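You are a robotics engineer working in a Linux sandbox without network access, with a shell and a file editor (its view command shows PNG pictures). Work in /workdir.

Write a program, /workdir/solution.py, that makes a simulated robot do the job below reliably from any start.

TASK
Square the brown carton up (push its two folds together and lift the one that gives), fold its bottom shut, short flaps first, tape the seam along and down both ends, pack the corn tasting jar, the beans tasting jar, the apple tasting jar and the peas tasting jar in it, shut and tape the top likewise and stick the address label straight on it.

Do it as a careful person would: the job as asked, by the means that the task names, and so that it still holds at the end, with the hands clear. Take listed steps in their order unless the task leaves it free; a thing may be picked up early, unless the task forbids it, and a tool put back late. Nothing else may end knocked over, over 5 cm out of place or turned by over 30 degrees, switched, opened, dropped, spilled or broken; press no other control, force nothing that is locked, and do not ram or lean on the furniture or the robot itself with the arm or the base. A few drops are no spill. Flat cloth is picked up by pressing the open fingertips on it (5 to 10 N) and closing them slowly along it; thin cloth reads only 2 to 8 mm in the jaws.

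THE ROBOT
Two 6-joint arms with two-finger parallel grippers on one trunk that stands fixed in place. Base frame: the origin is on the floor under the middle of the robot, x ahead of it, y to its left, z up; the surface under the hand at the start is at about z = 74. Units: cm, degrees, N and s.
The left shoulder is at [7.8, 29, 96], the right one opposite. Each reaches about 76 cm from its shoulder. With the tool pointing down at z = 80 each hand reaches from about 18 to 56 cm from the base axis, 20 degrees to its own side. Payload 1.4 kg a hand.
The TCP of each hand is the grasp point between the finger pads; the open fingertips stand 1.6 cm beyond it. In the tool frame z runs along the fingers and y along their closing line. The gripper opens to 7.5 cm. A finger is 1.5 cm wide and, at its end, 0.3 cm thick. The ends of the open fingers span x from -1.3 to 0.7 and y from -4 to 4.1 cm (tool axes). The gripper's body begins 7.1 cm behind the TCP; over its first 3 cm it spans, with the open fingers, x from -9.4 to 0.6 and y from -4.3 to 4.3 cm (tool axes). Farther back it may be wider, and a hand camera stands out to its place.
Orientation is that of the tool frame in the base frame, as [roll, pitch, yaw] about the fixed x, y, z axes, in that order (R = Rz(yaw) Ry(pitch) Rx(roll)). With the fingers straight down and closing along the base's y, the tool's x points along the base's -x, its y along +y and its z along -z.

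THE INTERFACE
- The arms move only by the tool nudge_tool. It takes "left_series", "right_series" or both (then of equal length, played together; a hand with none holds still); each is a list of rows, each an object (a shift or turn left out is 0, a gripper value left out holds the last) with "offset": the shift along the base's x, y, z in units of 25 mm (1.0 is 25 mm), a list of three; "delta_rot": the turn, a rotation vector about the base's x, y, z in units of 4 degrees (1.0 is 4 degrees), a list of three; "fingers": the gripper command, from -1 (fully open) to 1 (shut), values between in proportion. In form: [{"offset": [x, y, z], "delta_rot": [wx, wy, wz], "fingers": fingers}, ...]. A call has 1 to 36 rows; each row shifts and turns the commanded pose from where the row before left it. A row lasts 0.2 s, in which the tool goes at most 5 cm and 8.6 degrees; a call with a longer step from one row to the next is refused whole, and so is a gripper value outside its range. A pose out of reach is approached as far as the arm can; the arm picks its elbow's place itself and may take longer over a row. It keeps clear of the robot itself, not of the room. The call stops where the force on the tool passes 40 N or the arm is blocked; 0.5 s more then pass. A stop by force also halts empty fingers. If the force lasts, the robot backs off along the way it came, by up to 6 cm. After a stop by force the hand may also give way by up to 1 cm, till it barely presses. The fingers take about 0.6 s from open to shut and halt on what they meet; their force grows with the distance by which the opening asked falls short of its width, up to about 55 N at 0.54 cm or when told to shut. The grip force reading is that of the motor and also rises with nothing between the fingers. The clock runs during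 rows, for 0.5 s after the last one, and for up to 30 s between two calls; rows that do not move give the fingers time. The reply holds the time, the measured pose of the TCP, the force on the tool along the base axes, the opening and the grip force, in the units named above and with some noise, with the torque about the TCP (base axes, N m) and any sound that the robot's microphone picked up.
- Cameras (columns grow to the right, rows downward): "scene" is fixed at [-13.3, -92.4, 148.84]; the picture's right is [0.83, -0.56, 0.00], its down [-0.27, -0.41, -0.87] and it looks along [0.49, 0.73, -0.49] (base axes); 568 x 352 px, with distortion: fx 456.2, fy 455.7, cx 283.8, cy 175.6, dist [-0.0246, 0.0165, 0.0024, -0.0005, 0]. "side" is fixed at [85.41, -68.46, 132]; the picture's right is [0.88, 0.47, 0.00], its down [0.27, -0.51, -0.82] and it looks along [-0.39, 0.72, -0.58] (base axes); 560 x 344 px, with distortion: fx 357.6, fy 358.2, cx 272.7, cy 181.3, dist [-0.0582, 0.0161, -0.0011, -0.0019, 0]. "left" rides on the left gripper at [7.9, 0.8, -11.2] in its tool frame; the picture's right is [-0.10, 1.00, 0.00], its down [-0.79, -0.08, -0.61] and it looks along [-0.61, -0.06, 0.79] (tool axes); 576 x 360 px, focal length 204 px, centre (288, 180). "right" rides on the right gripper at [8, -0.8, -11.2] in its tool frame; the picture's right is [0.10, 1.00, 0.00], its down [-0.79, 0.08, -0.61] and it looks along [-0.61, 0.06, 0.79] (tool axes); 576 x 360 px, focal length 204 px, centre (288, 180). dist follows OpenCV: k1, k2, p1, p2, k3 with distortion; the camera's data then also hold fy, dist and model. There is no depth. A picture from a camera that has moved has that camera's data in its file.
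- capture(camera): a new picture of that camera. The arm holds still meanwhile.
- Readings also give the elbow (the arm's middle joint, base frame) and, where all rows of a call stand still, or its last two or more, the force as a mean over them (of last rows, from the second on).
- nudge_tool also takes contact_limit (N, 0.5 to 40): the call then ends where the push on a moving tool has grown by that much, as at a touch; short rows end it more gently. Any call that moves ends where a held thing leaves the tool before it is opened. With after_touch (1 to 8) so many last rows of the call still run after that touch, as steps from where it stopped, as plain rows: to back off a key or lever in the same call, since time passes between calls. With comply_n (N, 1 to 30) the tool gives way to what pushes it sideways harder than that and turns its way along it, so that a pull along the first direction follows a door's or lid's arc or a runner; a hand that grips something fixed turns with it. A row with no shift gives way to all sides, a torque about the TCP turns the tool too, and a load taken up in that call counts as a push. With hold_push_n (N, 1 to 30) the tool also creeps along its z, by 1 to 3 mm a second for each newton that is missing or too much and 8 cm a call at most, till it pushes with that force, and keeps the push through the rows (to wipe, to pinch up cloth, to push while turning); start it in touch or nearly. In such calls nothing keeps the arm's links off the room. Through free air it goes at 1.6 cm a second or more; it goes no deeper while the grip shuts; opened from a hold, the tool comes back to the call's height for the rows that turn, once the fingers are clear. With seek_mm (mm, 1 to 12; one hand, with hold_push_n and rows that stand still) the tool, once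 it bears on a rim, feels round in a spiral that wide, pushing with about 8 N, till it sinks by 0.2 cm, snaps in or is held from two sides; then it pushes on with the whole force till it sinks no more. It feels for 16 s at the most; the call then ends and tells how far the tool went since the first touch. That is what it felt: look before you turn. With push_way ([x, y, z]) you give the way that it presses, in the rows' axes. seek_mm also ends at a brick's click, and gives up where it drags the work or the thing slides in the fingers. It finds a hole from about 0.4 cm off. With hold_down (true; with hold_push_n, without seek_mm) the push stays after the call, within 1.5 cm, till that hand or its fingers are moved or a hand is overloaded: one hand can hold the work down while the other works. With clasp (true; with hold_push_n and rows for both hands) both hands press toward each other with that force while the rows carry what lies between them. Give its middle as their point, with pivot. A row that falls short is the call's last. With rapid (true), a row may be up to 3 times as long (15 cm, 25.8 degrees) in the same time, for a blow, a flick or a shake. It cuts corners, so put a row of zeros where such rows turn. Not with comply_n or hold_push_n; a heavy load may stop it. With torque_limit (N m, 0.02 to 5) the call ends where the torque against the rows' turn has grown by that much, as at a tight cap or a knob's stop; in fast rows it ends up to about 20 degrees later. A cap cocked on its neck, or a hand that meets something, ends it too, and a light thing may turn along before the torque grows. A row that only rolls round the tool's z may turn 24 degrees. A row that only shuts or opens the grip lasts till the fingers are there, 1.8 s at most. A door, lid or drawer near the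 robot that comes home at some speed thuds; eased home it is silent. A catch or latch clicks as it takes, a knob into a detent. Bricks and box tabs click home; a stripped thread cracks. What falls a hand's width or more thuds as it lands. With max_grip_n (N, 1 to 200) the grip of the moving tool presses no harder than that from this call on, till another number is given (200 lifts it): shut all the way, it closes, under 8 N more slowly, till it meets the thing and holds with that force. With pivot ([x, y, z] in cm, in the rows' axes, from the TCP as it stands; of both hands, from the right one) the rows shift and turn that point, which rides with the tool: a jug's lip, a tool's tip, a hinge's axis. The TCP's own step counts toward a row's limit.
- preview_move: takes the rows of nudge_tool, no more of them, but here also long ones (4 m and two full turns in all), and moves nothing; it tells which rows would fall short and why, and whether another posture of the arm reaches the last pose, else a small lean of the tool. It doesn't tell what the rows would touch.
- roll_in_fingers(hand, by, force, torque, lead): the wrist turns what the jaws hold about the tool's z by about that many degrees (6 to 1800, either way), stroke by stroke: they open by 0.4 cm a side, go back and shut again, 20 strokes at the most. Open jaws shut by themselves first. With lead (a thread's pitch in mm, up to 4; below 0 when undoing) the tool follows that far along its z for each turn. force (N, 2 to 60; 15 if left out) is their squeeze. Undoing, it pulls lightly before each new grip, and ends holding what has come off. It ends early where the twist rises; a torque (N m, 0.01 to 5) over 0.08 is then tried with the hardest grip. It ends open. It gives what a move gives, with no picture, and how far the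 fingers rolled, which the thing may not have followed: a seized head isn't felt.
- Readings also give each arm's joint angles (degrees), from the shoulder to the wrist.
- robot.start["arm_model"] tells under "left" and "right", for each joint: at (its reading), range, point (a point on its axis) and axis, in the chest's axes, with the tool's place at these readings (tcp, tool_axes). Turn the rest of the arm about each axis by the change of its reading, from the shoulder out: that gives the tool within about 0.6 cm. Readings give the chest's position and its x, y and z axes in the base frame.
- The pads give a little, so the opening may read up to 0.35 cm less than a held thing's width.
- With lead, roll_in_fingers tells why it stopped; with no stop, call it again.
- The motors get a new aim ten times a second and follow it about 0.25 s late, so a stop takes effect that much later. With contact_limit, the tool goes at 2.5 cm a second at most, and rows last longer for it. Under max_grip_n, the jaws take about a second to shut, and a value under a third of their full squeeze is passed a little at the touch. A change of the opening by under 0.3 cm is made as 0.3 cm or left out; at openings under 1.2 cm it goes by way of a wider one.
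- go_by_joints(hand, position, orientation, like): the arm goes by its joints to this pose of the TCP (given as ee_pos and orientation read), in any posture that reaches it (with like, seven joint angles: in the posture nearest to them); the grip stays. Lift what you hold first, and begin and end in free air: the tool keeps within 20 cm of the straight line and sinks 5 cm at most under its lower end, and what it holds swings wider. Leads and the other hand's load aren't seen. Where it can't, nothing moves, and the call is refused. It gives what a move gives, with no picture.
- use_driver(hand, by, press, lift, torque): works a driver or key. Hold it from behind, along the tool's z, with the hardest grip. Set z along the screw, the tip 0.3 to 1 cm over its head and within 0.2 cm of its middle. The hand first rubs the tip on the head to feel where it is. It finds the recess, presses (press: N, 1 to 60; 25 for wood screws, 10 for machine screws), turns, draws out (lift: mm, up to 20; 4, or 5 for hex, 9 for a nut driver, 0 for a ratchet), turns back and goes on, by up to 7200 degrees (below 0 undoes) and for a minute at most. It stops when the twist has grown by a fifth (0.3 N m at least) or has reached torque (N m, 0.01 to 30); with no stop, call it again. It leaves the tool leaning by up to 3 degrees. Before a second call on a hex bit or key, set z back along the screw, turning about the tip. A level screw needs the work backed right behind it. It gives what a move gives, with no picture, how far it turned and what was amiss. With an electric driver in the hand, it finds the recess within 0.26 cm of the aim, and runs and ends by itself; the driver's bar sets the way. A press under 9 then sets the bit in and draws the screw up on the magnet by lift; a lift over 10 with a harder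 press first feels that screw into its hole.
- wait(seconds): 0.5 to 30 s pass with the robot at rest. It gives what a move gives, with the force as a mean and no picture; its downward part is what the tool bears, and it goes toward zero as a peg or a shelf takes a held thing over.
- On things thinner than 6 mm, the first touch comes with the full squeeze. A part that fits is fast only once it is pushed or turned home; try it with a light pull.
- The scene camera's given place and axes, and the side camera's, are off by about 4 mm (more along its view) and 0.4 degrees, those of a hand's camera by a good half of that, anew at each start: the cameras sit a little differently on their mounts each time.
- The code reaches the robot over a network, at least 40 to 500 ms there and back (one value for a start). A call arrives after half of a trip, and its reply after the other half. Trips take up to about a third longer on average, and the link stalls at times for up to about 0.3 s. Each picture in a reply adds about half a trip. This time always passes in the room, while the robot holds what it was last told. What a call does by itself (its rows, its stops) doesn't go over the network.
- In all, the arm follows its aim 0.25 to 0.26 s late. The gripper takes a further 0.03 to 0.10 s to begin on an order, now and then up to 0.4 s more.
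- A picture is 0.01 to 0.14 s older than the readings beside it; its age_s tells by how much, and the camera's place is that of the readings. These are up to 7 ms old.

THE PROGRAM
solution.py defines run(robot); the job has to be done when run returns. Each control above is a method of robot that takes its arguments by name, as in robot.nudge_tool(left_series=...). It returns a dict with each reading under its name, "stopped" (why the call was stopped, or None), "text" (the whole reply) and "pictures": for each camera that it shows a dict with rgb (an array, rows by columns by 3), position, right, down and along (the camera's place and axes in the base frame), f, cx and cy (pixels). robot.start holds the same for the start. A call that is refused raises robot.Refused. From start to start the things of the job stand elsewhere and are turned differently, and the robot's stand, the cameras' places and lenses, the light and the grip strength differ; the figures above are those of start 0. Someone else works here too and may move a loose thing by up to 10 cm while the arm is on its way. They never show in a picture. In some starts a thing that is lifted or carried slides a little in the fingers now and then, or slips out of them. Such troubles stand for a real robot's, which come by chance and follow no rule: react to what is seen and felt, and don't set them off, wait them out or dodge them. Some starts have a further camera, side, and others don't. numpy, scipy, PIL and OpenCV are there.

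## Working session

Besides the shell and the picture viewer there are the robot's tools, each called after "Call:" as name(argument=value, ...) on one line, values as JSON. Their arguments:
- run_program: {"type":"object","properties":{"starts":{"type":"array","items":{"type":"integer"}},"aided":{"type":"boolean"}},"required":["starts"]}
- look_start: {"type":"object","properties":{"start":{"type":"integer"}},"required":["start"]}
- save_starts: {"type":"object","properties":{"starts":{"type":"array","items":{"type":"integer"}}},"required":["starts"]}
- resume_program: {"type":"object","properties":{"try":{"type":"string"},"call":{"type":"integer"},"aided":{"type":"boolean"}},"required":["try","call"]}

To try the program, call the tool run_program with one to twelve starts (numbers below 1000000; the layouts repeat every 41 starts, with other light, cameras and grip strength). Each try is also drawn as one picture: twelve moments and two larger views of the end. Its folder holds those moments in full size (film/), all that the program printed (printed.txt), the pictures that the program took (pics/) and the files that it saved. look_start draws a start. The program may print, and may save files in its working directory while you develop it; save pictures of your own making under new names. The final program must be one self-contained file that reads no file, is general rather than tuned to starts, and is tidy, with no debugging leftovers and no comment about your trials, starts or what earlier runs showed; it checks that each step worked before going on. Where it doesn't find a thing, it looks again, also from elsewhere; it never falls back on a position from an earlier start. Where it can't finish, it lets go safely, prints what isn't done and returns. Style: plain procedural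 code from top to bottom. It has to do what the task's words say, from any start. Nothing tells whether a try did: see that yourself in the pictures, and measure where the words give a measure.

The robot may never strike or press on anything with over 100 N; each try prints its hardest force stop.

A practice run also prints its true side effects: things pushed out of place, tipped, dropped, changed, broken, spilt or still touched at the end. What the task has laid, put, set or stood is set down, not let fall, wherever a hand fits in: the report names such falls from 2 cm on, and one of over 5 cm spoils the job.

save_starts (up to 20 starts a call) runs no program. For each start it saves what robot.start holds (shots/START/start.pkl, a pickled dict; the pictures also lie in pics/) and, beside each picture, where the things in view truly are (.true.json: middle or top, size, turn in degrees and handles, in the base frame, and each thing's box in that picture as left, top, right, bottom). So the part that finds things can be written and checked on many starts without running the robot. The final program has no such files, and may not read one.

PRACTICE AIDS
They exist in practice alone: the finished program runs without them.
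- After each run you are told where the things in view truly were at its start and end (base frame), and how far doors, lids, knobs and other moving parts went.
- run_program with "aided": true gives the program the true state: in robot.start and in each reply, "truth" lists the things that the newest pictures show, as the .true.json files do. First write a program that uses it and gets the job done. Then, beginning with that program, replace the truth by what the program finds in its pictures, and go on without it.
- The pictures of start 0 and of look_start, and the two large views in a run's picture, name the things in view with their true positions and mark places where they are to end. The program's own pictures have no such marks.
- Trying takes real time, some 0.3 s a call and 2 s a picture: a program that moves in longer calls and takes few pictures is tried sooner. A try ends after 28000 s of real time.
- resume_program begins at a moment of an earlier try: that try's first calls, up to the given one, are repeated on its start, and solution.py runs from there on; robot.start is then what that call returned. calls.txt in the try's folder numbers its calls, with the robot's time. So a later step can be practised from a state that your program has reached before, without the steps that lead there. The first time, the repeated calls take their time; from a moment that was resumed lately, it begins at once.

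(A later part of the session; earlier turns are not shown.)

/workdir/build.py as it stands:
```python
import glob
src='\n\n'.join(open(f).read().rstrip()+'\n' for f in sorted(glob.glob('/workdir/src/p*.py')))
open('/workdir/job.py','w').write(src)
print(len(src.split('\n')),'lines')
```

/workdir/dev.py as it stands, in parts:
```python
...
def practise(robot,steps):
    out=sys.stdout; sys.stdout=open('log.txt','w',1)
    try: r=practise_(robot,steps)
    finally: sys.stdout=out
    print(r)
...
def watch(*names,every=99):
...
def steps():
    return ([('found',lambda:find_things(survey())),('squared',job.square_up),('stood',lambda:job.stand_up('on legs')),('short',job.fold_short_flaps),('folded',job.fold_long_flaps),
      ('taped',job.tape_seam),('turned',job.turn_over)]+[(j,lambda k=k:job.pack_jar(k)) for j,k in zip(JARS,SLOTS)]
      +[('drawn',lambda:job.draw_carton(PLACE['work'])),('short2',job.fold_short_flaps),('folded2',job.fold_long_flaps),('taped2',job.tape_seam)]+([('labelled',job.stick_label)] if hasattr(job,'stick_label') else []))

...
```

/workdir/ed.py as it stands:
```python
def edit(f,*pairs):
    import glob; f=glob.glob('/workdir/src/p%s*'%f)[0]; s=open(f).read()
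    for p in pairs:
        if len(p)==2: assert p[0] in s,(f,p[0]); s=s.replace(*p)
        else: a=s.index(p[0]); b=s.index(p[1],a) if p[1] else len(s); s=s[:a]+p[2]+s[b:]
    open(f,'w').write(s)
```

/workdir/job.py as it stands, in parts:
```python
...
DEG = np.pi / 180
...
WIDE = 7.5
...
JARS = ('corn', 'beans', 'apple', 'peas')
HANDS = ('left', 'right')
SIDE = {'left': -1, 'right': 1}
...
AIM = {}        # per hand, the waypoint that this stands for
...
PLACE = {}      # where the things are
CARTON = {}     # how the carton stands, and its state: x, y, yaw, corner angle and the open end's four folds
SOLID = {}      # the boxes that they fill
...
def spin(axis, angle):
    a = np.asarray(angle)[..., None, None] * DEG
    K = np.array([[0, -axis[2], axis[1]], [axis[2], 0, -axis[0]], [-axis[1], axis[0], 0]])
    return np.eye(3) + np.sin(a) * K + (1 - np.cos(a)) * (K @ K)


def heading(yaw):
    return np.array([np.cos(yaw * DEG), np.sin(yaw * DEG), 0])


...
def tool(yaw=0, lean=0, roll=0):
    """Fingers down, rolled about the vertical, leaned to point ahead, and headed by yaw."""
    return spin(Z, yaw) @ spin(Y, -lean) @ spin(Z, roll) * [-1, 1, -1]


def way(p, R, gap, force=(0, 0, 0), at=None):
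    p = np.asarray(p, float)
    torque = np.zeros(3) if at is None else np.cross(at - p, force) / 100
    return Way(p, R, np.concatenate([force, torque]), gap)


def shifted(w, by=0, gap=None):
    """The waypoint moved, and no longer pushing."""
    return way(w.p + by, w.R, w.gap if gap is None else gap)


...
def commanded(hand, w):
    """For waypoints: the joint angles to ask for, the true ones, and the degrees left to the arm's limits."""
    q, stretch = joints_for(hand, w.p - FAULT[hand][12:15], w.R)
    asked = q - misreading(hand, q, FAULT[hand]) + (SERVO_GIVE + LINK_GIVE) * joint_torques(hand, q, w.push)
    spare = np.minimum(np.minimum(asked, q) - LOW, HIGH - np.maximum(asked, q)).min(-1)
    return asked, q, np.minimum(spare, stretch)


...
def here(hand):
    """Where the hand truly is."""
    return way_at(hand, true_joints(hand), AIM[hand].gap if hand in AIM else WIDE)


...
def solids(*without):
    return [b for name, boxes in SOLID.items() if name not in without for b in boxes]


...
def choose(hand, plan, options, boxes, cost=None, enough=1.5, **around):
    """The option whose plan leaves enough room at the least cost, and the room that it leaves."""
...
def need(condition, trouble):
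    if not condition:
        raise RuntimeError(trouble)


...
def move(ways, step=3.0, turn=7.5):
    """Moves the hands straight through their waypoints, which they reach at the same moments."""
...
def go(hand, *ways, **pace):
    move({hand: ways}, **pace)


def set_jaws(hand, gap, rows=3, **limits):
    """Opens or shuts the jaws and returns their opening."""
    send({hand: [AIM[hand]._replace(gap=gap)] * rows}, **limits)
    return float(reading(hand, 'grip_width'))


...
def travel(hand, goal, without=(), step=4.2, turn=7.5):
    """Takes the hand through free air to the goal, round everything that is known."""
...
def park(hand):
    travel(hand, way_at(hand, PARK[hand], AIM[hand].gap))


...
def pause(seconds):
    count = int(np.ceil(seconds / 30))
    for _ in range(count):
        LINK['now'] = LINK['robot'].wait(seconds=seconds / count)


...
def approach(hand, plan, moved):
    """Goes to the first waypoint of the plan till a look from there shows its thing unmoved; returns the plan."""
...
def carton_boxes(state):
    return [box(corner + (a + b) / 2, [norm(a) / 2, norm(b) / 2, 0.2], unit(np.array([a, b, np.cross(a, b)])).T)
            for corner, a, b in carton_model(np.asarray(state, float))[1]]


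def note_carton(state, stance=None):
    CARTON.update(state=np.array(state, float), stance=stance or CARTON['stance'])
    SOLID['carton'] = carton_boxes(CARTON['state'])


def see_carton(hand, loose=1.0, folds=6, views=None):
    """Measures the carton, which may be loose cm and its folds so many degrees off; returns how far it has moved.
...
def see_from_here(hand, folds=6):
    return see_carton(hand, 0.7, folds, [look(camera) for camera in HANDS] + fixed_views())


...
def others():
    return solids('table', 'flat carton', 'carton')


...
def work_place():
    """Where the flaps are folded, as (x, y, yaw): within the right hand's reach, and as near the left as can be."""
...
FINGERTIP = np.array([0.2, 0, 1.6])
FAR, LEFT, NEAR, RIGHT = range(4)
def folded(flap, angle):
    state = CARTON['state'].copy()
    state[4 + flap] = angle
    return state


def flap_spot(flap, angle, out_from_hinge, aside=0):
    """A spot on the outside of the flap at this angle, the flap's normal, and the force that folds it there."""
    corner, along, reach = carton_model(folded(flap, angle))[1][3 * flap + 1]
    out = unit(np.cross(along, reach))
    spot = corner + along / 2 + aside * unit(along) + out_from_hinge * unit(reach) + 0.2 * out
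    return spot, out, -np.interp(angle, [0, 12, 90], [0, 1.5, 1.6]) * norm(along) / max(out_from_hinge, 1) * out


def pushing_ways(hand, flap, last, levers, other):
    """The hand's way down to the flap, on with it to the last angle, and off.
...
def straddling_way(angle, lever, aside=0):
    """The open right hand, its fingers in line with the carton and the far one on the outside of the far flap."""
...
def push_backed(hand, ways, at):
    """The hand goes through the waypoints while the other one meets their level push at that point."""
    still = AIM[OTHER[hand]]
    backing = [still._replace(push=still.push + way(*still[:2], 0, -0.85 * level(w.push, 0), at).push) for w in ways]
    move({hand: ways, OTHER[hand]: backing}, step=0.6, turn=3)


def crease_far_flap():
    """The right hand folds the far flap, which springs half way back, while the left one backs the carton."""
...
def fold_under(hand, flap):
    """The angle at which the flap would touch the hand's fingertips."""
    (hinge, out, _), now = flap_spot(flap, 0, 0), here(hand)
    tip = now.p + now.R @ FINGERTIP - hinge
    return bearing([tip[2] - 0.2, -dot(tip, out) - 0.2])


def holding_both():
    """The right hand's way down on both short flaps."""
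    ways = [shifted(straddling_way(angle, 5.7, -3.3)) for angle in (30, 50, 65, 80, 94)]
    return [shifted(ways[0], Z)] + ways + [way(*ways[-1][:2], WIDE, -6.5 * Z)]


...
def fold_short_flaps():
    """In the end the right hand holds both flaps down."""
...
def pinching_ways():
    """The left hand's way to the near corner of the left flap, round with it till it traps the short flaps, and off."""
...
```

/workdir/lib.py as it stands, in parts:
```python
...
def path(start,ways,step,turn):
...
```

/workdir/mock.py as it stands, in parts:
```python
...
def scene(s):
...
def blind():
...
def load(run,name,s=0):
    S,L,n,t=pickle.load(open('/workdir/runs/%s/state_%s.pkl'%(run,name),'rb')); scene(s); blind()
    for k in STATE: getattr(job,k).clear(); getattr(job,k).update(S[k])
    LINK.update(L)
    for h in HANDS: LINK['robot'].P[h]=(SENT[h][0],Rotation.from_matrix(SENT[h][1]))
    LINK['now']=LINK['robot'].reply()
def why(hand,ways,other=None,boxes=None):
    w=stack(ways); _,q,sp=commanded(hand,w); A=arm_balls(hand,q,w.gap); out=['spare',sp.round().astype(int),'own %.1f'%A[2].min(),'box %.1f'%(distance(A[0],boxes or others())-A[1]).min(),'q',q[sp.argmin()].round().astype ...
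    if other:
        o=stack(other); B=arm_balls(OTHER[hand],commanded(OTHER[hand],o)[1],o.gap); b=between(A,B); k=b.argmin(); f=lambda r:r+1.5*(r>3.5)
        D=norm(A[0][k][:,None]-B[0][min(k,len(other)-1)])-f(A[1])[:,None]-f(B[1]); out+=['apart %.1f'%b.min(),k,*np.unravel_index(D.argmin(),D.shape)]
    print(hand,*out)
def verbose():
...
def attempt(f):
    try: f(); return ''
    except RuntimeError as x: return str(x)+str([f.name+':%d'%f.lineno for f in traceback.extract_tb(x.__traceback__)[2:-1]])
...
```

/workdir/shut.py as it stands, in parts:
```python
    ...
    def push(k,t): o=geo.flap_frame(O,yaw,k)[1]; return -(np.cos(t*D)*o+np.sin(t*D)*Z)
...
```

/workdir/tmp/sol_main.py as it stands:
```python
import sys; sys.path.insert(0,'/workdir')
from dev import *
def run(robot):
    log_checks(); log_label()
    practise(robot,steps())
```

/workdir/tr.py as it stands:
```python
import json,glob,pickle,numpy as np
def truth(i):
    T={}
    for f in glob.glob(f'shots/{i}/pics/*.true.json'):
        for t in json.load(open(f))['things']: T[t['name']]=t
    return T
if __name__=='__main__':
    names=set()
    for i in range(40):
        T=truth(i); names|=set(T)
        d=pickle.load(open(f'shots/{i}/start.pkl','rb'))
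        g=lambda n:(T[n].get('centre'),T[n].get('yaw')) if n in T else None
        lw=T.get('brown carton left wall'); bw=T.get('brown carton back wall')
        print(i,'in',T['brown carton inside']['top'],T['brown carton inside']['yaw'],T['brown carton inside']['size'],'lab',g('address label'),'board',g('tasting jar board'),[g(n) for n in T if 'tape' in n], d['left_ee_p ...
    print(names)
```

```bash
cd /workdir && cat > tmp/xp.py <<'E'
from dev import *
def hooking_ways(other,last=84):
    def plan(lean, skew, side, gap):
        R = spin(heading(yaw), skew) @ tool(yaw, lean, 90 * side)
        lower = FINGERTIP - np.sign(R[2, 1]) * (gap / 2 + 0.1) * Y
        ways = [way(spot - R @ lower, R, gap, force, spot) for spot, _, force in spots]
        before = shifted(ways[0], -1.2 * heading(yaw))
        return [shifted(before, 2.5 * Z), before] + ways + [shifted(ways[-1], 2 * Z - 4 * heading(yaw))]
    yaw, angles = CARTON['state'][2], np.linspace(CARTON['state'][4 + NEAR], last, 9)
    spots = [flap_spot(NEAR, angle, np.interp(angle, [50, 84], (5.9,3))) for angle in angles]
    carton = [carton_boxes(folded(NEAR, angle)) for angle in np.r_[angles[0], angles[0], np.maximum(angles, last / 4), last]]
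    options = list(product(range(20, 81, 5), range(-45, 46, 9), (1,-1),(3,)))
    r=choose('left', plan, options, others(), lambda lean,skew,side,gap:(lean+abs(skew))/60, near=carton, other=other[:1] * 10 + other[-1:] * 2); print(r)
    return plan(*r[0])
def pinch2(hand,flap,last,other):
    def plan(lean, aside, facing):
        ways = []
        for angle in np.linspace(CARTON['state'][4 + flap], last, 5):
            (spot, out, _), R = flap_spot(flap, angle, 4.6, -SIDE[hand]*aside), spin(heading(yaw), -SIDE[hand]*angle) @ tool(yaw, lean)*[facing,facing,1]
            ways.append(way(spot - 0.2 * out, R, 0, -1.5 * Z))
        before, after = (shifted(w, -6 * w.R[:, 2], 3) for w in (ways[0], ways[-1]))
        return [before, shifted(ways[0], gap=3)] + ways + [after]
    yaw = CARTON['state'][2]
    carton=[carton_boxes(folded(flap,a))for a in np.r_[0,0,np.linspace(0,last,5),last]]
    carton=[[b for k,b in enumerate(c) if k!=3*flap+1] for c in carton]
    r=choose(hand, plan, [o for o in product(range(0, 96, 5), (-6,-3,0,3,6, 7.8),(1,-1)) if o[0]<50 or o[1]>5], solids('carton'), near=carton, other=other); print(last,r)
    return plan(*r[0])
E
cat > tmp/t20.py <<'E'
from mock import *
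from xp import *
for run in ('114_start62','117_start41','117_start44','117_start46','117_start75','117_start78'):
    load(run,'stood'); print(run,CARTON['state'].round()); note_carton(folded(FAR,50))
    hooking_ways([straddling_way(0,-0.3),holding_both()[-1]]); hooking_ways([straddling_way(0,-0.3)])
    note_carton(np.r_[CARTON['state'][:4],88,0,88,0])
    L=pinch2('left',LEFT,48,[holding_both()[-1]]); pinch2('left',LEFT,70,None)
    note_carton(folded(LEFT,47))
    pinch2('right',RIGHT,48,[L[-2]]); note_carton(folded(LEFT,26))
    for a in (48,60,70): pinch2('right',RIGHT,a,None)
E
./py tmp/t20.py 2>&1 | sed 's/np.float64//' | cut -c1-60
```

```text
114_start62 [ 46. -23. -29.  89.   1.  -6.   1.   1.]
((75, -45, -1, 3), (1.1945023995260826))
((45, 9, 1, 3), (1.7042715662485326))
48 ((90, 7.8, 1), (2.026671557557809))
70 ((75, 7.8, 1), (1.4653840888140948))
48 ((40, -6, 1), (-1.3267327595668488))
48 ((75, 6, 1), (1.545142233778276))
60 ((80, 6, 1), (0.9155155809704297))
70 ((80, 6, 1), (0.1572940031102746))
117_start41 [ 44.  -9. -29.  90.   3.  -1.   2.   0.]
((75, -45, -1, 3), (1.252880397110907))
((35, 9, 1, 3), (1.6209398990877149))
48 ((85, 7.8, 1), (1.8119925910120287))
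70 ((75, 7.8, 1), (1.4725555666654921))
48 ((45, -6, -1), (-3.7298934843076585))
48 ((75, 6, -1), (-2.7023512154742804))
60 ((80, 6, -1), (-3.8162037673363045))
70 ((85, 6, -1), (-4.424560521060124))
117_start44 [ 43. -12. -31.  88.  -1.   1.   6.  -3.]
((75, -45, -1, 3), (1.0907674121811077))
((35, 9, 1, 3), (1.5137001001421044))
48 ((85, 7.8, 1), (1.7343516167074033))
70 ((75, 7.8, 1), (1.4614498647519283))
48 ((45, -6, -1), (-3.796001440913524))
48 ((75, 6, -1), (-2.473158868404249))
60 ((80, 6, -1), (-3.51346098149063))
70 ((85, 6, -1), (-4.067866081668359))
117_start46 [ 47. -11. -31.  90.   1.  -2.  -1.  -6.]
((75, -45, -1, 3), (1.2527687449643903))
((35, 9, 1, 3), (1.5998198298955006))
48 ((85, 7.8, 1), (2.0259514940742207))
70 ((75, 7.8, 1), (1.4741150693901524))
48 ((45, -6, -1), (-3.722145657859092))
48 ((80, 6, -1), (-2.3269960960965705))
60 ((80, 6, -1), (-3.5021129091801497))
70 ((85, 6, -1), (-4.180414617913769))
117_start75 [ 46. -20. -32.  91.  -3.  -1.  -1.  -4.]
((70, -45, -1, 3), (1.3435705746182205))
((40, 9, 1, 3), (1.4384911238200622))
48 ((90, 7.8, 1), (2.34659442678492))
70 ((70, 7.8, 1), (1.5272222709610008))
48 ((45, -6, 1), (-2.6402173119483834))
48 ((70, 7.8, -1), (0.4091178615772321))
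60 ((75, 7.8, -1), (-0.8325369040248907))
70 ((75, 7.8, -1), (-1.7410942903910864))
117_start78 [ 45. -20. -29.  89.   1.   1.  -3.   1.]
((75, -45, -1, 3), (1.17982977469329))
((50, 9, 1, 3), (1.590146387366956))
48 ((90, 7.8, 1), (2.012258818635936))
70 ((75, 7.8, 1), (1.464653154486487))
48 ((40, -6, 1), (-1.3327770269210513))
48 ((75, 6, 1), (1.5547521306858842))
60 ((85, 6, 1), (0.44980404797253754))
70 ((85, 6, 1), (-1.136673225437687))
```

```bash
cd /workdir && cat > solution.py <<'E'
import sys; sys.path[:0]=['/workdir','/workdir/tmp']
from dev import *
from xp import *
def exp():
    crease_far_flap()
    job.see_from_here('right', [10, 3, 10, 3])
    ahead, backing = heading(CARTON['state'][2]), straddling_way(0, -0.3)
    near = hooking_ways([backing])
    travel('right', shifted(backing, 1.3 * ahead + 7 * Z))
    go('right', shifted(backing, 1.3 * ahead), backing, step=1)
    travel('left', near[0]); watch('push_backed',every=1)
    push_backed('left', near[1:-1], backing.p)
    need(False,'end')
def run(robot):
    practise(robot,steps()[:3]+[('x',exp)])
E
```

```text
(no output)
```

Call:
resume_program(try="114_start62", call=141, aided=true)

```text
start 62: the program ran to its end; ended at 310 s after 42 calls; force stops 0; side effects: gift right is still touched; gift left bottom is still touched; picture: runs/121_start62/film.png
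truly, at the start (base frame, cm): corn tasting jar middle [35.7, 5.9, 77.9], turned -99.0 degrees; brown carton inside top [44.8, -22.8, 81.1], turned -123.0 degrees; beans tasting jar middle [34.4, -3.0, 77.9], turned -99.0 degrees; apple tasting jar middle [44.2, 4.6, 77.9], turned -99.0 degrees; peas tasting jar middle [42.9, -4.3, 77.9], turned -99.0 degrees; address label middle [54.8, 2.1, 81.5], turned -86.0 degrees; brown carton front bottom flap middle [41.4, -20.6, 74.2], turned to 0.0 degrees (shut 90.0, open 0.0); brown carton back bottom flap middle [34.1, -31.9, 75.0], turned to 0.0 degrees (shut 90.0, open 0.0); brown carton left bottom flap middle [43.3, -18.5, 74.8], turned to 0.0 degrees (shut 90.0, open 0.0); tasting jar board middle [39.3, 0.8, 74.4], turned -99.0 degrees; brown carton right bottom flap middle [32.9, -34.5, 74.4], turned to -0.0 degrees (shut 90.0, open 0.0); brown carton back wall middle [40.8, -36.3, 75.0], turned to 178.0 degrees (shut 90.0, open 0.0); brown carton left wall middle [49.7, -22.7, 74.8], turned to 2.0 degrees (shut 90.0, open 0.0); brown carton right wall middle [39.3, -38.6, 74.4], turned to 2.0 degrees (shut 90.0, open 0.0); brown carton left top flap middle [56.0, -26.8, 74.8], turned to 0.0 degrees (shut 90.0, open 0.0); brown carton front top flap middle [54.9, -29.3, 74.2], turned to 0.0 degrees (shut 90.0, open 0.0)
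truly, at the end (base frame, cm): brown carton middle [45.7, -32.1, 85.7], turned -9.0 degrees; corn tasting jar middle [35.7, 6.0, 77.9], turned -99.0 degrees; beans tasting jar middle [34.4, -2.9, 77.9], turned -99.0 degrees; apple tasting jar middle [44.2, 4.6, 77.9], turned -99.0 degrees; peas tasting jar middle [42.9, -4.2, 77.9], turned -99.0 degrees; address label middle [54.8, 2.1, 81.5], turned -86.0 degrees; brown carton right bottom flap middle [55.8, -26.1, 92.4], turned to 48.7 degrees (shut 90.0, open 0.0); brown carton left bottom flap middle [39.6, -24.5, 92.9], turned to 11.5 degrees (shut 90.0, open 0.0); brown carton right wall middle [58.3, -27.4, 86.0], turned to 72.0 degrees (shut 90.0, open 0.0); brown carton back wall middle [51.8, -19.7, 85.7], turned to 108.0 degrees (shut 90.0, open 0.0); brown carton back bottom flap middle [51.8, -18.5, 93.5], turned to -17.4 degrees (shut 90.0, open 0.0); brown carton left wall middle [39.2, -24.3, 85.4], turned to 72.0 degrees (shut 90.0, open 0.0); brown carton front bottom flap middle [45.4, -32.0, 93.7], turned to -1.5 degrees (shut 90.0, open 0.0); brown carton right top flap middle [58.6, -27.5, 78.4], turned to -0.0 degrees (shut 90.0, open 0.0); brown carton back top flap middle [52.1, -19.5, 77.7], turned to -4.0 degrees (shut 90.0, open 0.0); brown carton front top flap middle [46.0, -31.9, 77.7], turned to 4.7 degrees (shut 90.0, open 0.0)
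truly, parts that move: brown carton front bottom flap turns from 90 (shut) to 0 (open) degrees: 0 at the start, -1.9 to 0.1 on the way, -1.5 at the end; brown carton back bottom flap turns from 90 (shut) to 0 (open) degrees: 0 at the start, -17.7 to 0 on the way, -17.4 at the end; brown carton left bottom flap turns from 90 (shut) to 0 (open) degrees: 0 at the start, 0 to 15.5 on the way, 11.5 at the end; brown carton right bottom flap turns from 90 (shut) to 0 (open) degrees: -0 at the start, -0 to 98.3 on the way, 48.7 at the end; brown carton back wall turns from 90 (shut) to 0 (open) degrees: 178 at the start, 90.8 to 178 on the way, 108 at the end; brown carton left wall turns from 90 (shut) to 0 (open) degrees: 2 at the start, 2 to 89.2 on the way, 72 at the end; brown carton right wall turns from 90 (shut) to 0 (open) degrees: 2 at the start, 2 to 89.2 on the way, 72 at the end; brown carton left top flap turns from 90 (shut) to 0 (open) degrees: 0 at the start, 0 to 0 on the way, 0 at the end
FAILED x n179 RuntimeError('end')
```

```bash
cd /workdir && cat runs/121_start62/log.txt
```

```text
see 0.44 n153 t283 est 46.7 -23.0 y-26 s87 45 -4 -3 3 | true d0.2 0.4 0.1 r0 0 1 s87 49 -5 2 0
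((60, 0, 1, 3), np.float64(1.4156486580183867))
l[-10.5  0.4 11.7] F[1 -1 1] r[6.1 -0.1 3.7] F[2 1 0] | d0.0 0.4 0.1 r0 0 1 s87 49 -5 2 0
l[-9.4 0.4 11.7] F[-2 0 0] r[6.1 -0.1 3.7] F[2 1 0] | d0.0 0.4 0.1 r0 0 1 s87 49 -5 2 0
l[-8.3 0.4 11.8] F[-3 1 0] r[6.1 0. 3.8] F[-1 -2 -2] | d0.1 -0.8 0.1 r1 0 9 s81 49 -6 6 0
l[-7.3 0.2 11.3] F[-4 0 1] r[6.3 0.2 3.8] F[0 -2 -2] | d0.5 -0.9 0.1 r0 0 11 s79 49 -8 12 0
l[-6.7 0. 10.4] F[-5 2 1] r[6.9 0.3 3.9] F[6 1 -2] | d1.1 -1.1 0.2 r0 -1 12 s78 49 -10 14 0
l[-6.1 -0.2 9. ] F[-8 1 2] r[7.7 0.5 3.8] F[5 -1 -1] | d1.9 -1.2 0.2 r-1 -1 14 s76 49 -13 15 -1
l[-5.2 -0.6 9.1] F[-9 0 4] r[8.4 0.6 4. ] F[6 -1 -3] | d2.7 -1.4 0.3 r-1 -2 15 s74 50 -16 16 -2
l[-4.8 -1.  9.2] F[-9 1 11] r[8.7 0.6 4. ] F[5 0 -4] | d3.0 -1.5 0.4 r-1 -2 16 s72 50 -17 15 -2
l[-4.7 -1.3 9.3] F[-11  1 14] r[8.8 0.7 4. ] F[7 0 -3] | d3.1 -1.6 0.3 r-1 -2 17 s72 49 -18 14 -2
l[-4.9 -1.4 9.5] F[-9 0 15] r[8.8 0.6 4. ] F[8 1 -2] | d3.1 -1.7 0.3 r-1 -2 17 s72 49 -18 12 -2
FAILED x n179 RuntimeError('end')
== failed n179 t308
end n183 t308 est 46.7 -23.0 y-26 s87 45 -4 -3 3 | true d2.1 -2.9 0.3 r-1 -2 17 s72 49 -17 12 -2
```

```bash
cd /workdir && cat > tmp/e.py <<'E'
from ed import edit
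edit(6,("def push_near_flap():","def fold_short_flaps():",'''def bracing_ways():
    """The right hand's way to hold the far flap down, which keeps the carton square, with a finger behind the wall."""
    ahead, behind = heading(CARTON['state'][2]), straddling_way(0, -0.6, gap=4.3)
    ways = [way(flap_spot(FAR, angle, 4.3)[0] - behind.R @ (FINGERTIP + 2.9 * Y), behind.R, 5.6) for angle in (30, 55, 80)]
    down = way(behind.p, behind.R, behind.gap, -5 * Z, behind.p - 2.2 * ahead)
    return [shifted(ways[0], 4 * Z)] + ways + [down._replace(p=down.p + 0.65 * ahead, gap=5.6), down, down]


def push_near_flap():
    """The left hand folds the near flap while the right one braces the carton; returns the left hand's way off."""
    see_from_here('right', [10, 3, 10, 3])
    brace = bracing_ways()
    near = pushing_ways('left', NEAR, 84, (6, 3), [brace[-1], holding_both()[-1]])
    travel('right', brace[0])
    go('right', *brace[1:], step=0.7)
    travel('left', near[0])
    push_backed('left', near[1:-1], brace[-1].p)
    note_carton(folded(NEAR, min(84, fold_under('left', NEAR))))
    go('right', *brace[::-1], step=1)
    see_from_here(None, [10, 3, 10, 3])
    return shifted(near[-2], Z), near[-1]


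'''),
("down = fold_under('left', NEAR) > 62","down = 62 < fold_under('left', NEAR) < 125"),
("def straddling_way(angle, lever, aside=0):","def straddling_way(angle, lever, aside=0, gap=WIDE):"),
("w = way(spot - R @ (FINGERTIP - (WIDE / 2 + 0.1) * Y), R, WIDE, force, spot)","w = way(spot - R @ (FINGERTIP - (gap / 2 + 0.1) * Y), R, gap, force, spot)"))
E
./py tmp/e.py && python3 build.py; cat > solution.py <<'E'
import sys; sys.path[:0]=['/workdir','/workdir/tmp']
from dev import *
def exp():
    crease_far_flap(); watch('push_near_flap',every=1)
    push_near_flap()
    need(False,'end')
def run(robot):
    practise(robot,steps()[:3]+[('x',exp)])
E
```

```text
2106 lines
```

Call:
resume_program(try="114_start62", call=141, aided=true)

```text
start 62: the program ran to its end; ended at 287 s after 16 calls; force stops 0; side effects: none; picture: runs/122_start62/film.png
truly, at the start (base frame, cm): corn tasting jar middle [35.7, 5.9, 77.9], turned -99.0 degrees; brown carton inside top [44.8, -22.8, 81.1], turned -123.0 degrees; beans tasting jar middle [34.4, -3.0, 77.9], turned -99.0 degrees; apple tasting jar middle [44.2, 4.6, 77.9], turned -99.0 degrees; peas tasting jar middle [42.9, -4.3, 77.9], turned -99.0 degrees; address label middle [54.8, 2.1, 81.5], turned -86.0 degrees; brown carton front bottom flap middle [41.4, -20.6, 74.2], turned to 0.0 degrees (shut 90.0, open 0.0); brown carton back bottom flap middle [34.1, -31.9, 75.0], turned to 0.0 degrees (shut 90.0, open 0.0); brown carton left bottom flap middle [43.3, -18.5, 74.8], turned to 0.0 degrees (shut 90.0, open 0.0); tasting jar board middle [39.3, 0.8, 74.4], turned -99.0 degrees; brown carton right bottom flap middle [32.9, -34.5, 74.4], turned to -0.0 degrees (shut 90.0, open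 0.0); brown carton back wall middle [40.8, -36.3, 75.0], turned to 178.0 degrees (shut 90.0, open 0.0); brown carton left wall middle [49.7, -22.7, 74.8], turned to 2.0 degrees (shut 90.0, open 0.0); brown carton right wall middle [39.3, -38.6, 74.4], turned to 2.0 degrees (shut 90.0, open 0.0); brown carton left top flap middle [56.0, -26.8, 74.8], turned to 0.0 degrees (shut 90.0, open 0.0); brown carton front top flap middle [54.9, -29.3, 74.2], turned to 0.0 degrees (shut 90.0, open 0.0)
truly, at the end (base frame, cm): brown carton middle [43.6, -28.7, 85.4], turned -26.0 degrees; corn tasting jar middle [35.7, 6.0, 77.9], turned -99.0 degrees; brown carton inside top [46.6, -22.5, 89.4], turned -26.0 degrees; beans tasting jar middle [34.4, -2.9, 77.9], turned -99.0 degrees; apple tasting jar middle [44.2, 4.6, 77.9], turned -99.0 degrees; peas tasting jar middle [42.9, -4.2, 77.9], turned -99.0 degrees; address label middle [54.8, 2.1, 81.5], turned -86.0 degrees; brown carton left bottom flap middle [38.3, -18.4, 93.0], turned to 1.5 degrees (shut 90.0, open 0.0); brown carton right bottom flap middle [53.3, -25.6, 91.9], turned to 48.6 degrees (shut 90.0, open 0.0); brown carton left wall middle [38.2, -18.4, 85.4], turned to 87.1 degrees (shut 90.0, open 0.0); brown carton front bottom flap middle [43.6, -28.7, 93.4], turned to 0.1 degrees (shut 90.0, open 0.0); brown carton back bottom flap middle [50.4, -16.2, 93.4], turned to -5.4 degrees (shut 90.0, open 0.0); brown carton right wall middle [55.6, -26.8, 85.4], turned to 87.1 degrees (shut 90.0, open 0.0); brown carton back wall middle [50.2, -16.5, 85.4], turned to 92.9 degrees (shut 90.0, open 0.0); brown carton left top flap middle [38.2, -18.4, 77.8], turned to 0.0 degrees (shut 90.0, open 0.0); brown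 carton right top flap middle [55.6, -26.9, 77.8], turned to -0.0 degrees (shut 90.0, open 0.0)
truly, parts that move: brown carton front bottom flap turns from 90 (shut) to 0 (open) degrees: 0 at the start, 0 to 0.1 on the way, 0.1 at the end; brown carton back bottom flap turns from 90 (shut) to 0 (open) degrees: 0 at the start, -5.4 to 0 on the way, -5.4 at the end; brown carton left bottom flap turns from 90 (shut) to 0 (open) degrees: 0 at the start, 0 to 2.3 on the way, 1.5 at the end; brown carton right bottom flap turns from 90 (shut) to 0 (open) degrees: -0 at the start, -0 to 97 on the way, 48.6 at the end; brown carton back wall turns from 90 (shut) to 0 (open) degrees: 178 at the start, 90.8 to 178 on the way, 92.9 at the end; brown carton left wall turns from 90 (shut) to 0 (open) degrees: 2 at the start, 2 to 89.2 on the way, 87.1 at the end; brown carton right wall turns from 90 (shut) to 0 (open) degrees: 2 at the start, 2 to 89.2 on the way, 87.1 at the end; brown carton left top flap turns from 90 (shut) to 0 (open) degrees: 0 at the start, 0 to 0 on the way, 0 at the end
FAILED x n153 RuntimeError("a place is out of the right hand's reach") push_near_flap:1457 travel:412
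```

```bash
cd /workdir && cat runs/122_start62/log.txt
```

```text
see 0.45 n153 t283 est 46.7 -23.0 y-26 s87 45 -4 -3 2 | true d0.2 0.4 0.1 r0 0 1 s87 49 -5 2 0
FAILED x n153 RuntimeError("a place is out of the right hand's reach") push_near_flap:1457 travel:412
== failed n153 t283
end n157 t283 est 46.7 -23.0 y-26 s87 45 -4 -3 2 | true d0.2 0.4 0.1 r0 0 1 s87 49 -5 2 0
```

```bash
cd /workdir && cat > tmp/e.py <<'E'
from ed import edit
edit(6,("def straddling_way(","def push_backed(",'''def straddling_way(angle, lever, aside=0, gap=WIDE, finger=1):
    """The open right hand, its fingers in line with the carton and the far (1) or near (-1) one on the far flap."""
    (spot, _, force), left = flap_spot(FAR, angle, lever, aside), CARTON['state'][2] + 90
    for R in spin(heading(left), np.arange(0, -44, -3)) @ tool(left, 16):
        w = way(spot - R @ (FINGERTIP - finger * (gap / 2 + 0.1) * Y), R, gap, force, spot)
        if commanded('right', shifted(w, 1.5 * Z + 1.5 * heading(left - 90)))[2] > 3:
            break
    return w


'''),
("    ways = [way(flap_spot(FAR, angle, 4.3)[0]","def push_near_flap",'''    ways = [shifted(straddling_way(*spot, gap=5.6, finger=-1)) for spot in ((20, 8.5), (30, 4.5), (55, 4.3), (80, 4.3))]
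    down = way(behind.p, behind.R, behind.gap, -5 * Z, behind.p - 2.2 * ahead)
    return ways + [down._replace(p=down.p + 0.65 * ahead, gap=5.6), down, down]


'''))
E
./py tmp/e.py && python3 build.py; cat > tmp/t20.py <<'E'
from mock import *
for run in ('114_start62','117_start41','117_start46'):
  for stance in ('on legs','upright'):
    load(run,'stood'); note_carton(folded(FAR,50),stance); B=bracing_ways()
    why('right',B); print([round(np.arcsin(w.R[2,1])/DEG) for w in B])
E
./py tmp/t20.py
```

```text
2106 lines
right spare [13 18 14 19 23 24 24] own 8.5 box 17.6 q [  4  36  53  75  82 -57]
[-9, -6, 0, 0, 0, 0, 0]
right spare [15 23 29 33 37 38 38] own 8.3 box 14.1 q [  2  44  55  73  76 -58]
[0, 0, 0, 0, 0, 0, 0]
right spare [21 16 20 17 21 22 22] own 8.1 box 18.3 q [ 20  45  48  69  86 -41]
[-18, -9, -6, 0, 0, 0, 0]
right spare [22 18 27 32 35 36 36] own 7.8 box 14.6 q [ 18  53  49  66  79 -42]
[-6, 0, 0, 0, 0, 0, 0]
right spare [16 17 21 18 17 20 20] own 8.0 box 17.5 q [ 22  40  48  69  94 -41]
[-18, -12, -9, -3, 0, 0, 0]
right spare [16 18 22 30 33 34 34] own 7.9 box 13.9 q [ 18  48  47  68  84 -41]
[-6, -3, 0, 0, 0, 0, 0]
```

Call:
resume_program(try="114_start62", call=141, aided=true)

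```text
start 62: the program ran to its end; ended at 327 s after 74 calls; force stops 0; side effects: gift left bottom is still touched; picture: runs/123_start62/film.png
truly, at the start (base frame, cm): corn tasting jar middle [35.7, 5.9, 77.9], turned -99.0 degrees; brown carton inside top [44.8, -22.8, 81.1], turned -123.0 degrees; beans tasting jar middle [34.4, -3.0, 77.9], turned -99.0 degrees; apple tasting jar middle [44.2, 4.6, 77.9], turned -99.0 degrees; peas tasting jar middle [42.9, -4.3, 77.9], turned -99.0 degrees; address label middle [54.8, 2.1, 81.5], turned -86.0 degrees; brown carton front bottom flap middle [41.4, -20.6, 74.2], turned to 0.0 degrees (shut 90.0, open 0.0); brown carton back bottom flap middle [34.1, -31.9, 75.0], turned to 0.0 degrees (shut 90.0, open 0.0); brown carton left bottom flap middle [43.3, -18.5, 74.8], turned to 0.0 degrees (shut 90.0, open 0.0); tasting jar board middle [39.3, 0.8, 74.4], turned -99.0 degrees; brown carton right bottom flap middle [32.9, -34.5, 74.4], turned to -0.0 degrees (shut 90.0, open 0.0); brown carton back wall middle [40.8, -36.3, 75.0], turned to 178.0 degrees (shut 90.0, open 0.0); brown carton left wall middle [49.7, -22.7, 74.8], turned to 2.0 degrees (shut 90.0, open 0.0); brown carton right wall middle [39.3, -38.6, 74.4], turned to 2.0 degrees (shut 90.0, open 0.0); brown carton left top flap middle [56.0, -26.8, 74.8], turned to 0.0 degrees (shut 90.0, open 0.0); brown carton front top flap middle [54.9, -29.3, 74.2], turned to 0.0 degrees (shut 90.0, open 0.0)
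truly, at the end (base frame, cm): brown carton middle [44.0, -28.7, 85.4], turned -27.0 degrees; corn tasting jar middle [35.7, 6.0, 77.9], turned -99.0 degrees; brown carton inside top [47.1, -22.5, 89.4], turned -27.0 degrees; beans tasting jar middle [34.4, -2.9, 77.9], turned -99.0 degrees; apple tasting jar middle [44.2, 4.6, 77.9], turned -99.0 degrees; peas tasting jar middle [42.9, -4.2, 77.9], turned -99.0 degrees; address label middle [54.8, 2.1, 81.5], turned -86.0 degrees; brown carton left bottom flap middle [41.5, -19.7, 89.2], turned to 95.7 degrees (shut 90.0, open 0.0); brown carton left wall middle [38.5, -18.2, 85.4], turned to 89.8 degrees (shut 90.0, open 0.0); brown carton right bottom flap middle [53.0, -25.5, 91.0], turned to 65.6 degrees (shut 90.0, open 0.0); brown carton front bottom flap middle [44.0, -28.7, 93.4], turned to 0.1 degrees (shut 90.0, open 0.0); brown carton back bottom flap middle [50.4, -16.1, 93.4], turned to -5.4 degrees (shut 90.0, open 0.0); brown carton back wall middle [50.3, -16.4, 85.4], turned to 90.2 degrees (shut 90.0, open 0.0); brown carton left top flap middle [38.5, -18.2, 77.8], turned to 0.0 degrees (shut 90.0, open 0.0); brown carton right wall middle [55.8, -26.9, 85.4], turned to 89.8 degrees (shut 90.0, open 0.0); brown carton front top flap middle [44.0, -28.7, 77.4], turned to 0.9 degrees (shut 90.0, open 0.0)
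truly, parts that move: brown carton front bottom flap turns from 90 (shut) to 0 (open) degrees: 0 at the start, 0 to 0.1 on the way, 0.1 at the end; brown carton back bottom flap turns from 90 (shut) to 0 (open) degrees: 0 at the start, -5.4 to 0 on the way, -5.4 at the end; brown carton left bottom flap turns from 90 (shut) to 0 (open) degrees: 0 at the start, 0 to 95.7 on the way, 95.7 at the end; brown carton right bottom flap turns from 90 (shut) to 0 (open) degrees: -0 at the start, -0 to 111.5 on the way, 65.6 at the end; brown carton back wall turns from 90 (shut) to 0 (open) degrees: 178 at the start, 90.2 to 178 on the way, 90.2 at the end; brown carton left wall turns from 90 (shut) to 0 (open) degrees: 2 at the start, 2 to 89.8 on the way, 89.8 at the end; brown carton right wall turns from 90 (shut) to 0 (open) degrees: 2 at the start, 2 to 89.8 on the way, 89.8 at the end; brown carton left top flap turns from 90 (shut) to 0 (open) degrees: 0 at the start, 0 to 0 on the way, 0 at the end
FAILED x n211 RuntimeError('end')
```

```bash
cd /workdir && cat runs/123_start62/log.txt
```

```text
see 0.44 n153 t284 est 46.7 -23.0 y-26 s87 46 -4 -4 3 | true d0.2 0.4 0.1 r0 0 0 s87 49 -5 2 0
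r[10.5 0.2 8.5] F[-3 -2 -1] | d0.0 0.4 0.1 r0 0 0 s87 49 -5 2 0
r[9.4 0.2 7. ] F[4 2 3] | d0.0 0.4 0.1 r0 0 1 s87 62 -5 2 0
r[8.8 0.2 5.3] F[-3 -2 2] | d-0.0 0.4 0.1 r0 0 1 s87 83 -5 2 0
r[8.9 0.1 3.5] F[1 0 5] | d-0.0 0.4 0.1 r0 0 0 s87 110 -5 2 0
r[8. 0.1 3.2] F[3 1 4] | d0.2 0.5 0.1 r0 0 0 s87 112 -5 1 0
r[8. 0.1 3.2] F[1 1 4] | d0.2 0.5 0.1 r0 0 0 s87 112 -5 1 0
l[-11.8  0.2 10.7] F[0 0 0] r[8. 0.1 3.2] F[2 1 3] | d0.2 0.5 0.1 r0 0 0 s87 112 -5 1 0
l[-10.2  0.1 10.8] F[-1 1 0] r[8. 0.1 3.2] F[3 1 2] | d0.2 0.5 0.1 r0 0 0 s87 112 -5 1 0
l[-8.9 0. 10.7] F[-3 1 0] r[8. 0.1 3.2] F[0 0 1] | d0.1 0.4 0.1 r0 0 1 s87 111 -5 9 0
l[-7.9 -0.1 10.3] F[-6 1 2] r[8. 0. 3.3] F[4 0 3] | d0.2 0.2 0.1 r0 0 2 s86 111 -5 17 0
l[-6.8 -0.1 9.7] F[-2 -2 2] r[8. 0. 3.2] F[4 0 3] | d0.2 0.2 0.1 r0 0 2 s86 111 -5 28 0
l[-6. -0.2 9.1] F[-6 1 3] r[8. 0. 3.3] F[4 1 5] | d0.2 0.4 0.1 r0 0 1 s88 111 -5 39 0
l[-5.1 -0.2 8.2] F[-6 0 3] r[8. 0. 3.2] F[1 0 0] | d0.2 0.6 0.1 r0 0 0 s89 111 -5 52 0
l[-4.9 -0.3 7.9] F[0 -1 4] r[8. 0. 3.3] F[0 0 1] | d0.2 0.6 0.1 r0 0 0 s89 111 -5 58 0
l[-5.7 0.  6.1] F[0 0 5] r[8. -0.  3.2] F[2 -2 0] | d0.2 0.6 0.1 r0 0 0 s89 111 -5 75 0
l[-6.3 0.  5. ] F[1 -1 5] r[8. 0. 3.3] F[2 1 0] | d0.2 0.6 0.1 r0 0 0 s89 110 -5 94 0
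r[8. 0. 3.3] F[-1 0 0] | d0.2 0.6 0.1 r0 0 0 s89 110 -5 94 0
r[8. 0.1 3.3] F[0 -1 2] | d0.2 0.6 0.1 r0 0 0 s89 110 -5 94 0
r[8.3 -0.1 3.2] F[-2 -1 1] | d0.2 0.6 0.1 r0 0 0 s89 108 -5 94 0
r[8.1 0.1 5.2] F[-2 -2 0] | d0.2 0.6 0.1 r0 0 0 s89 85 -5 95 0
r[9.1 0.3 6.9] F[-2 -1 -1] | d0.2 0.6 0.1 r0 0 0 s89 66 -5 95 0
r[10.4 0.2 8.4] F[-3 -1 0] | d0.2 0.6 0.1 r0 0 0 s89 66 -5 95 0
r[9.7 0.2 12.7] F[2 1 1] | d0.2 0.6 0.1 r0 0 0 s89 66 -5 96 0
see 0.47 n211 t324 est 47.0 -22.7 y-27 s90 66 -5 93 1 | true d0.2 0.1 0.1 r0 0 1 s89 66 -5 96 0
FAILED x n211 RuntimeError('end')
== failed n211 t324
end n215 t324 est 47.0 -22.7 y-27 s90 66 -5 93 1 | true d0.2 0.1 0.1 r0 0 1 s89 66 -5 96 0
```

```bash
cd /workdir && cat > tmp/e.py <<'E'
from ed import edit
edit(6,("def pinching_ways():",None,'''def pinching_ways(flap):
    """The left hand's way to the near corner of a long flap, round with it, part of the way back, and off.

    It bears down meanwhile, or the stiff crease would tip the carton.
    """
    def plan(lean, aside):
        ways = []
        for angle in (CARTON['state'][4 + flap], 24, 48, 65, 42):
            spot, out, _ = flap_spot(flap, angle, 5, side * aside)
            R = spin(heading(yaw), side * angle) @ tool(yaw, lean)
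            ways.append(way(spot - 0.2 * out, R, 0, -np.interp(angle, [0, 24], [1, 3]) * Z))
        before, after = (shifted(w, -6 * w.R[:, 2], 3) for w in (ways[0], ways[-1]))
        return [before, shifted(ways[0], gap=3)] + ways + [after]

    yaw, side = CARTON['state'][2], 1 if flap == LEFT else -1
    return plan(*choose('left', plan, product(range(45, 96, 5), (6, 7.8)), solids('carton'), other=[AIM['right']])[0])


def crease_long_flap(flap):
    """The left hand bends the flap; once that traps the short flaps, the right hand lets go of them."""
    for _ in range(3):
        before, at, *bent, after = approach('left', lambda: pinching_ways(flap), see_from_here)
        go('left', at, step=1.2)
        if set_jaws('left', 0, 6, max_grip_n=40) > 0.12:
            break
        go('left', at, before, step=1.2)
    else:
        need(False, 'a long flap is not gripped')
    go('left', *bent[:3], step=0.6, turn=4)
    note_carton(folded(flap, 47))
    if AIM['right'].push.any():
        go('right', shifted(AIM['right'], -9 * AIM['right'].R[:, 2]), step=1.5)
    go('left', bent[3], step=0.6, turn=4)
    park('right')
    go('left', bent[4], step=0.6, turn=4)
    set_jaws('left', 3, max_grip_n=200)
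    go('left', after, step=1.2)
    note_carton(np.r_[folded(flap, 32)[:4], 85, folded(flap, 32)[5], 85, folded(flap, 32)[7]])


def fold_long_flaps():
    """Bends both flaps, then presses them flat together; they spring half way back."""
    crease_long_flap(LEFT)
    crease_long_flap(RIGHT)
    for _ in range(3):
        see_from_here('right', [4, 8, 4, 8])
        ways = {'right': pushing_ways('right', RIGHT, 90, (5.6, 4.3), None)}
        ways['left'] = pushing_ways('left', LEFT, 90, (5.6, 4.3), ways['right'])
        for hand in HANDS:
            travel(hand, ways[hand][0])
        move({hand: w[1:-1] + [way(*w[-2][:2], w[-2].gap, -14 * Z)] for hand, w in ways.items()}, step=0.6, turn=3)
        flat = all(abs(here(hand).p[2] - AIM[hand].p[2]) < 1.3 for hand in HANDS)
        pause(10)
        move({hand: [shifted(w[k], Z) for k in (-2, -5, 1)] for hand, w in ways.items()}, step=1)
        note_carton(np.r_[CARTON['state'][:4], 85, 52, 85, 52])
        park('left')
        see_carton('right', 0.7, [5, 12, 5, 12])
        if flat and (CARTON['state'][4:] > [72, 40, 72, 40]).all():
            return
    need(False, 'the long flaps do not go down')
'''),
("other=other[:1] * 10 + other[-1:] * 2)","other=other)"),
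("pushing_ways('left', NEAR, 0, (0.8, 0.8), far)","pushing_ways('left', NEAR, 0, (0.8, 0.8), far[-1:])"),
("[brace[-1], holding_both()[-1]])","brace[-1:] * 10 + holding_both()[-1:] * 2)"))
edit(6,("    note_carton(np.r_[folded(flap, 32)[:4], 85, folded(flap, 32)[5], 85, folded(flap, 32)[7]])","    note_carton(folded([FAR, NEAR, flap], [85, 85, 32]))"),
("    state[4 + flap] = angle","    state[4:][flap] = angle"),
("note_carton(np.r_[CARTON['state'][:4], 92, CARTON['state'][5], 92, CARTON['state'][7]])","note_carton(folded([FAR, NEAR], 92))"))
E
./py tmp/e.py && python3 build.py; cat tmp/t11.py; cat > tmp/t20.py <<'E'
from mock import *
L=None
for s in map(int,sys.argv[1:]):
  for stance in ('on legs','upright'):
    scene(s); blind(); L=L if L is not None else verbose(); del SOLID['flat carton']; PLACE['work']=work_place(); note_carton(np.r_[PLACE['work'],90,0,0,0,0],stance)
    if stance=='upright':
        for j in JARS: del SOLID[j]
    L.clear(); r=attempt(job.fold_shut); print(s,stance[:3],PLACE['work'][:2].round(),r,*[x for x in L if x[0]=='!' or float(x.split(')')[-1])<0.8])
E
for s in 19 21 37 0 5 35 3 28; do ./py tmp/t20.py $s > tmp/o$s.txt 2>&1 & done; wait; cat tmp/o{19,21,37,0,5,35,3,28}.txt | cut -c1-250; nproc
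```

```text
2126 lines
from mock import *
blind(); L=verbose(); job.seam_is_taped=lambda:True; job.fit=lambda *a:(0,1); job.see_label=lambda v,m,y,*a:(level(m,y),1)
def bad(): return [l[:50] for l in dict.fromkeys(L) if l[0]=='!' and 'r sp2' not in l or l[0]!='!' and float(re.split('[):]',l)[-1])<0.1]
def quiet(name):
    f=getattr(job,name)
    def g(*a):
        n=len(L); r=f(*a); del L[n:]; return r
    setattr(job,name,g)
for n in ('squaring_place','tipping_plan','label_grips'): quiet(n)
upto=int(sys.argv[1])
for s in map(int,sys.argv[2:]):
    scene(s); o=[]; t=time.time()
    for n,f in steps()[1:upto]:
        L.clear(); LINK['robot'].stop=1.9 if 'taped' in n else 5.1 if n in JARS else .3
        e=attempt(f)
        if bad() or e: o+=[n.upper(),*bad(),e]
        if e: break
    print(s,'%ds'%(time.time()-t),*o,flush=True)
19 on  [ 46. -19.] 
19 upr [ 46. -19.] 
21 on  [ 46. -23.] 
21 upr [ 46. -23.] 
37 on  [ 46. -20.] 
37 upr [ 46. -20.] 
0 on  [ 44. -10.] 
0 upr [ 44. -10.]  l(70,7.8)0.7 l(70,7.8)0.7
5 on  [ 43. -11.] 
5 upr [ 43. -11.]  l(70,7.8)0.5 l(70,7.8)0.5
35 on  [ 42. -10.] 
35 upr [ 42. -10.]  l(65,7.8)0.3 l(65,7.8)0.3
3 on  [ 43. -13.] 
3 upr [ 43. -13.]  l(70,7.8)0.6 l(70,7.8)0.6
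28 on  [ 42. -10.] 
28 upr [ 42. -10.]  l(65,7.8)0.3 l(65,7.8)0.3
2
```

```bash
cd /workdir && cat > tmp/t21.py <<'E'
from mock import *
for s in (35,0,19):
  for stance in ('on legs','upright'):
    scene(s); blind(); del SOLID['flat carton']; PLACE['work']=work_place(); note_carton(np.r_[PLACE['work'],90,85,32,85,0],stance)
    why('left',job.pinching_ways(RIGHT))
E
./py tmp/t21.py
```

```text
left spare [54 62 62 68 54 46 57 50] own 7.9 box 15.3 q [ 39  24 129 -42  58  60]
left spare [63 65 65 60 49 31 51 42] own 3.8 box 9.5 q [ 39  38 130 -57  58  60]
left spare [55 62 62 72 58 48 61 54] own 9.3 box 11.7 q [ 36  27 124 -40  56  60]
left spare [65 67 67 65 54 35 56 46] own 6.0 box 6.2 q [ 36  40 125 -53  56  60]
left spare [56 45 45 77 64 43 70 59] own 8.3 box 11.7 q [ 49  36 113 -45  77  66]
left spare [48 34 34 78 64 42 72 63] own 6.1 box 5.0 q [ 65  51  62  28 114  26]
```

```bash
cd /workdir && cp tmp/sol_main.py solution.py
```

```text
(no output)
```

Call:
resume_program(try="114_start62", call=141, aided=true)

```text
start 62: the program ran to its end; ended at 671 s after 228 calls; force stops 0; side effects: none; picture: runs/124_start62/film.png
truly, at the start (base frame, cm): corn tasting jar middle [35.7, 5.9, 77.9], turned -99.0 degrees; brown carton inside top [44.8, -22.8, 81.1], turned -123.0 degrees; beans tasting jar middle [34.4, -3.0, 77.9], turned -99.0 degrees; apple tasting jar middle [44.2, 4.6, 77.9], turned -99.0 degrees; peas tasting jar middle [42.9, -4.3, 77.9], turned -99.0 degrees; address label middle [54.8, 2.1, 81.5], turned -86.0 degrees; brown carton front bottom flap middle [41.4, -20.6, 74.2], turned to 0.0 degrees (shut 90.0, open 0.0); brown carton back bottom flap middle [34.1, -31.9, 75.0], turned to 0.0 degrees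 (shut 90.0, open 0.0); brown carton left bottom flap middle [43.3, -18.5, 74.8], turned to 0.0 degrees (shut 90.0, open 0.0); tasting jar board middle [39.3, 0.8, 74.4], turned -99.0 degrees; brown carton right bottom flap middle [32.9, -34.5, 74.4], turned to -0.0 degrees (shut 90.0, open 0.0); brown carton back wall middle [40.8, -36.3, 75.0], turned to 178.0 degrees (shut 90.0, open 0.0); brown carton left wall middle [49.7, -22.7, 74.8], turned to 2.0 degrees (shut 90.0, open 0.0); brown carton right wall middle [39.3, -38.6, 74.4], turned to 2.0 degrees (shut 90.0, open 0.0); brown carton left top flap middle [56.0, -26.8, 74.8], turned to 0.0 degrees (shut 90.0, open 0.0); brown carton front top flap middle [54.9, -29.3, 74.2], turned to 0.0 degrees (shut 90.0, open 0.0)
truly, at the end (base frame, cm): brown carton middle [45.6, -12.3, 78.7], turned 2.0 degrees; corn tasting jar middle [49.4, -16.3, 77.8], turned 32.0 degrees; beans tasting jar middle [36.1, -0.4, 77.4], turned 14.0 degrees; apple tasting jar middle [44.2, 4.6, 77.9], turned -99.0 degrees; peas tasting jar middle [42.9, -4.2, 77.9], turned -99.0 degrees; address label middle [54.8, 2.1, 81.5], turned -86.0 degrees; brown carton left top flap middle [36.1, -19.5, 86.4], turned to -1.3 degrees (shut 90.0, open 0.0); brown carton front top flap middle [45.6, -12.3, 86.7], turned to 0.6 degrees (shut 90.0, open 0.0); brown carton left wall middle [36.2, -19.5, 78.7], turned to 89.8 degrees (shut 90.0, open 0.0); tasting jar board middle [39.3, 0.9, 74.4], turned -99.0 degrees; brown carton back top flap middle [46.0, -26.1, 86.7], turned to 0.7 degrees (shut 90.0, open 0.0); brown carton front bottom flap middle [45.7, -15.7, 74.2], turned to 90.2 degrees (shut 90.0, open 0.0); brown carton back wall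 middle [46.0, -26.2, 78.7], turned to 90.2 degrees (shut 90.0, open 0.0); brown carton right top flap middle [55.4, -19.0, 86.4], turned to 1.2 degrees (shut 90.0, open 0.0); brown carton right wall middle [55.5, -19.0, 78.7], turned to 89.8 degrees (shut 90.0, open 0.0); black hose plug middle [61.8, 23.1, 75.6], turned 31.0 degrees
truly, parts that move: brown carton front bottom flap turns from 90 (shut) to 0 (open) degrees: 0 at the start, -0.6 to 90.4 on the way, 90.2 at the end; brown carton back bottom flap turns from 90 (shut) to 0 (open) degrees: 0 at the start, -5.4 to 90.4 on the way, 90.2 at the end; brown carton left bottom flap turns from 90 (shut) to 0 (open) degrees: 0 at the start, 0 to 100.1 on the way, 89.9 at the end; brown carton right bottom flap turns from 90 (shut) to 0 (open) degrees: -0 at the start, -0 to 110.2 on the way, 89.9 at the end; brown carton back wall turns from 90 (shut) to 0 (open) degrees: 178 at the start, 89.5 to 178 on the way, 90.2 at the end; brown carton left wall turns from 90 (shut) to 0 (open) degrees: 2 at the start, 2 to 90.5 on the way, 89.8 at the end; brown carton right wall turns from 90 (shut) to 0 (open) degrees: 2 at the start, 2 to 90.5 on the way, 89.8 at the end; brown carton left top flap turns from 90 (shut) to 0 (open) degrees: 0 at the start, -14.5 to 0 on the way, -1.3 at the end
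FAILED beans n365 RuntimeError('the jar is lost from sight') pack_jar:1963 take_jar:1887 approach:998 <lambda>:1887 look_again:990
```

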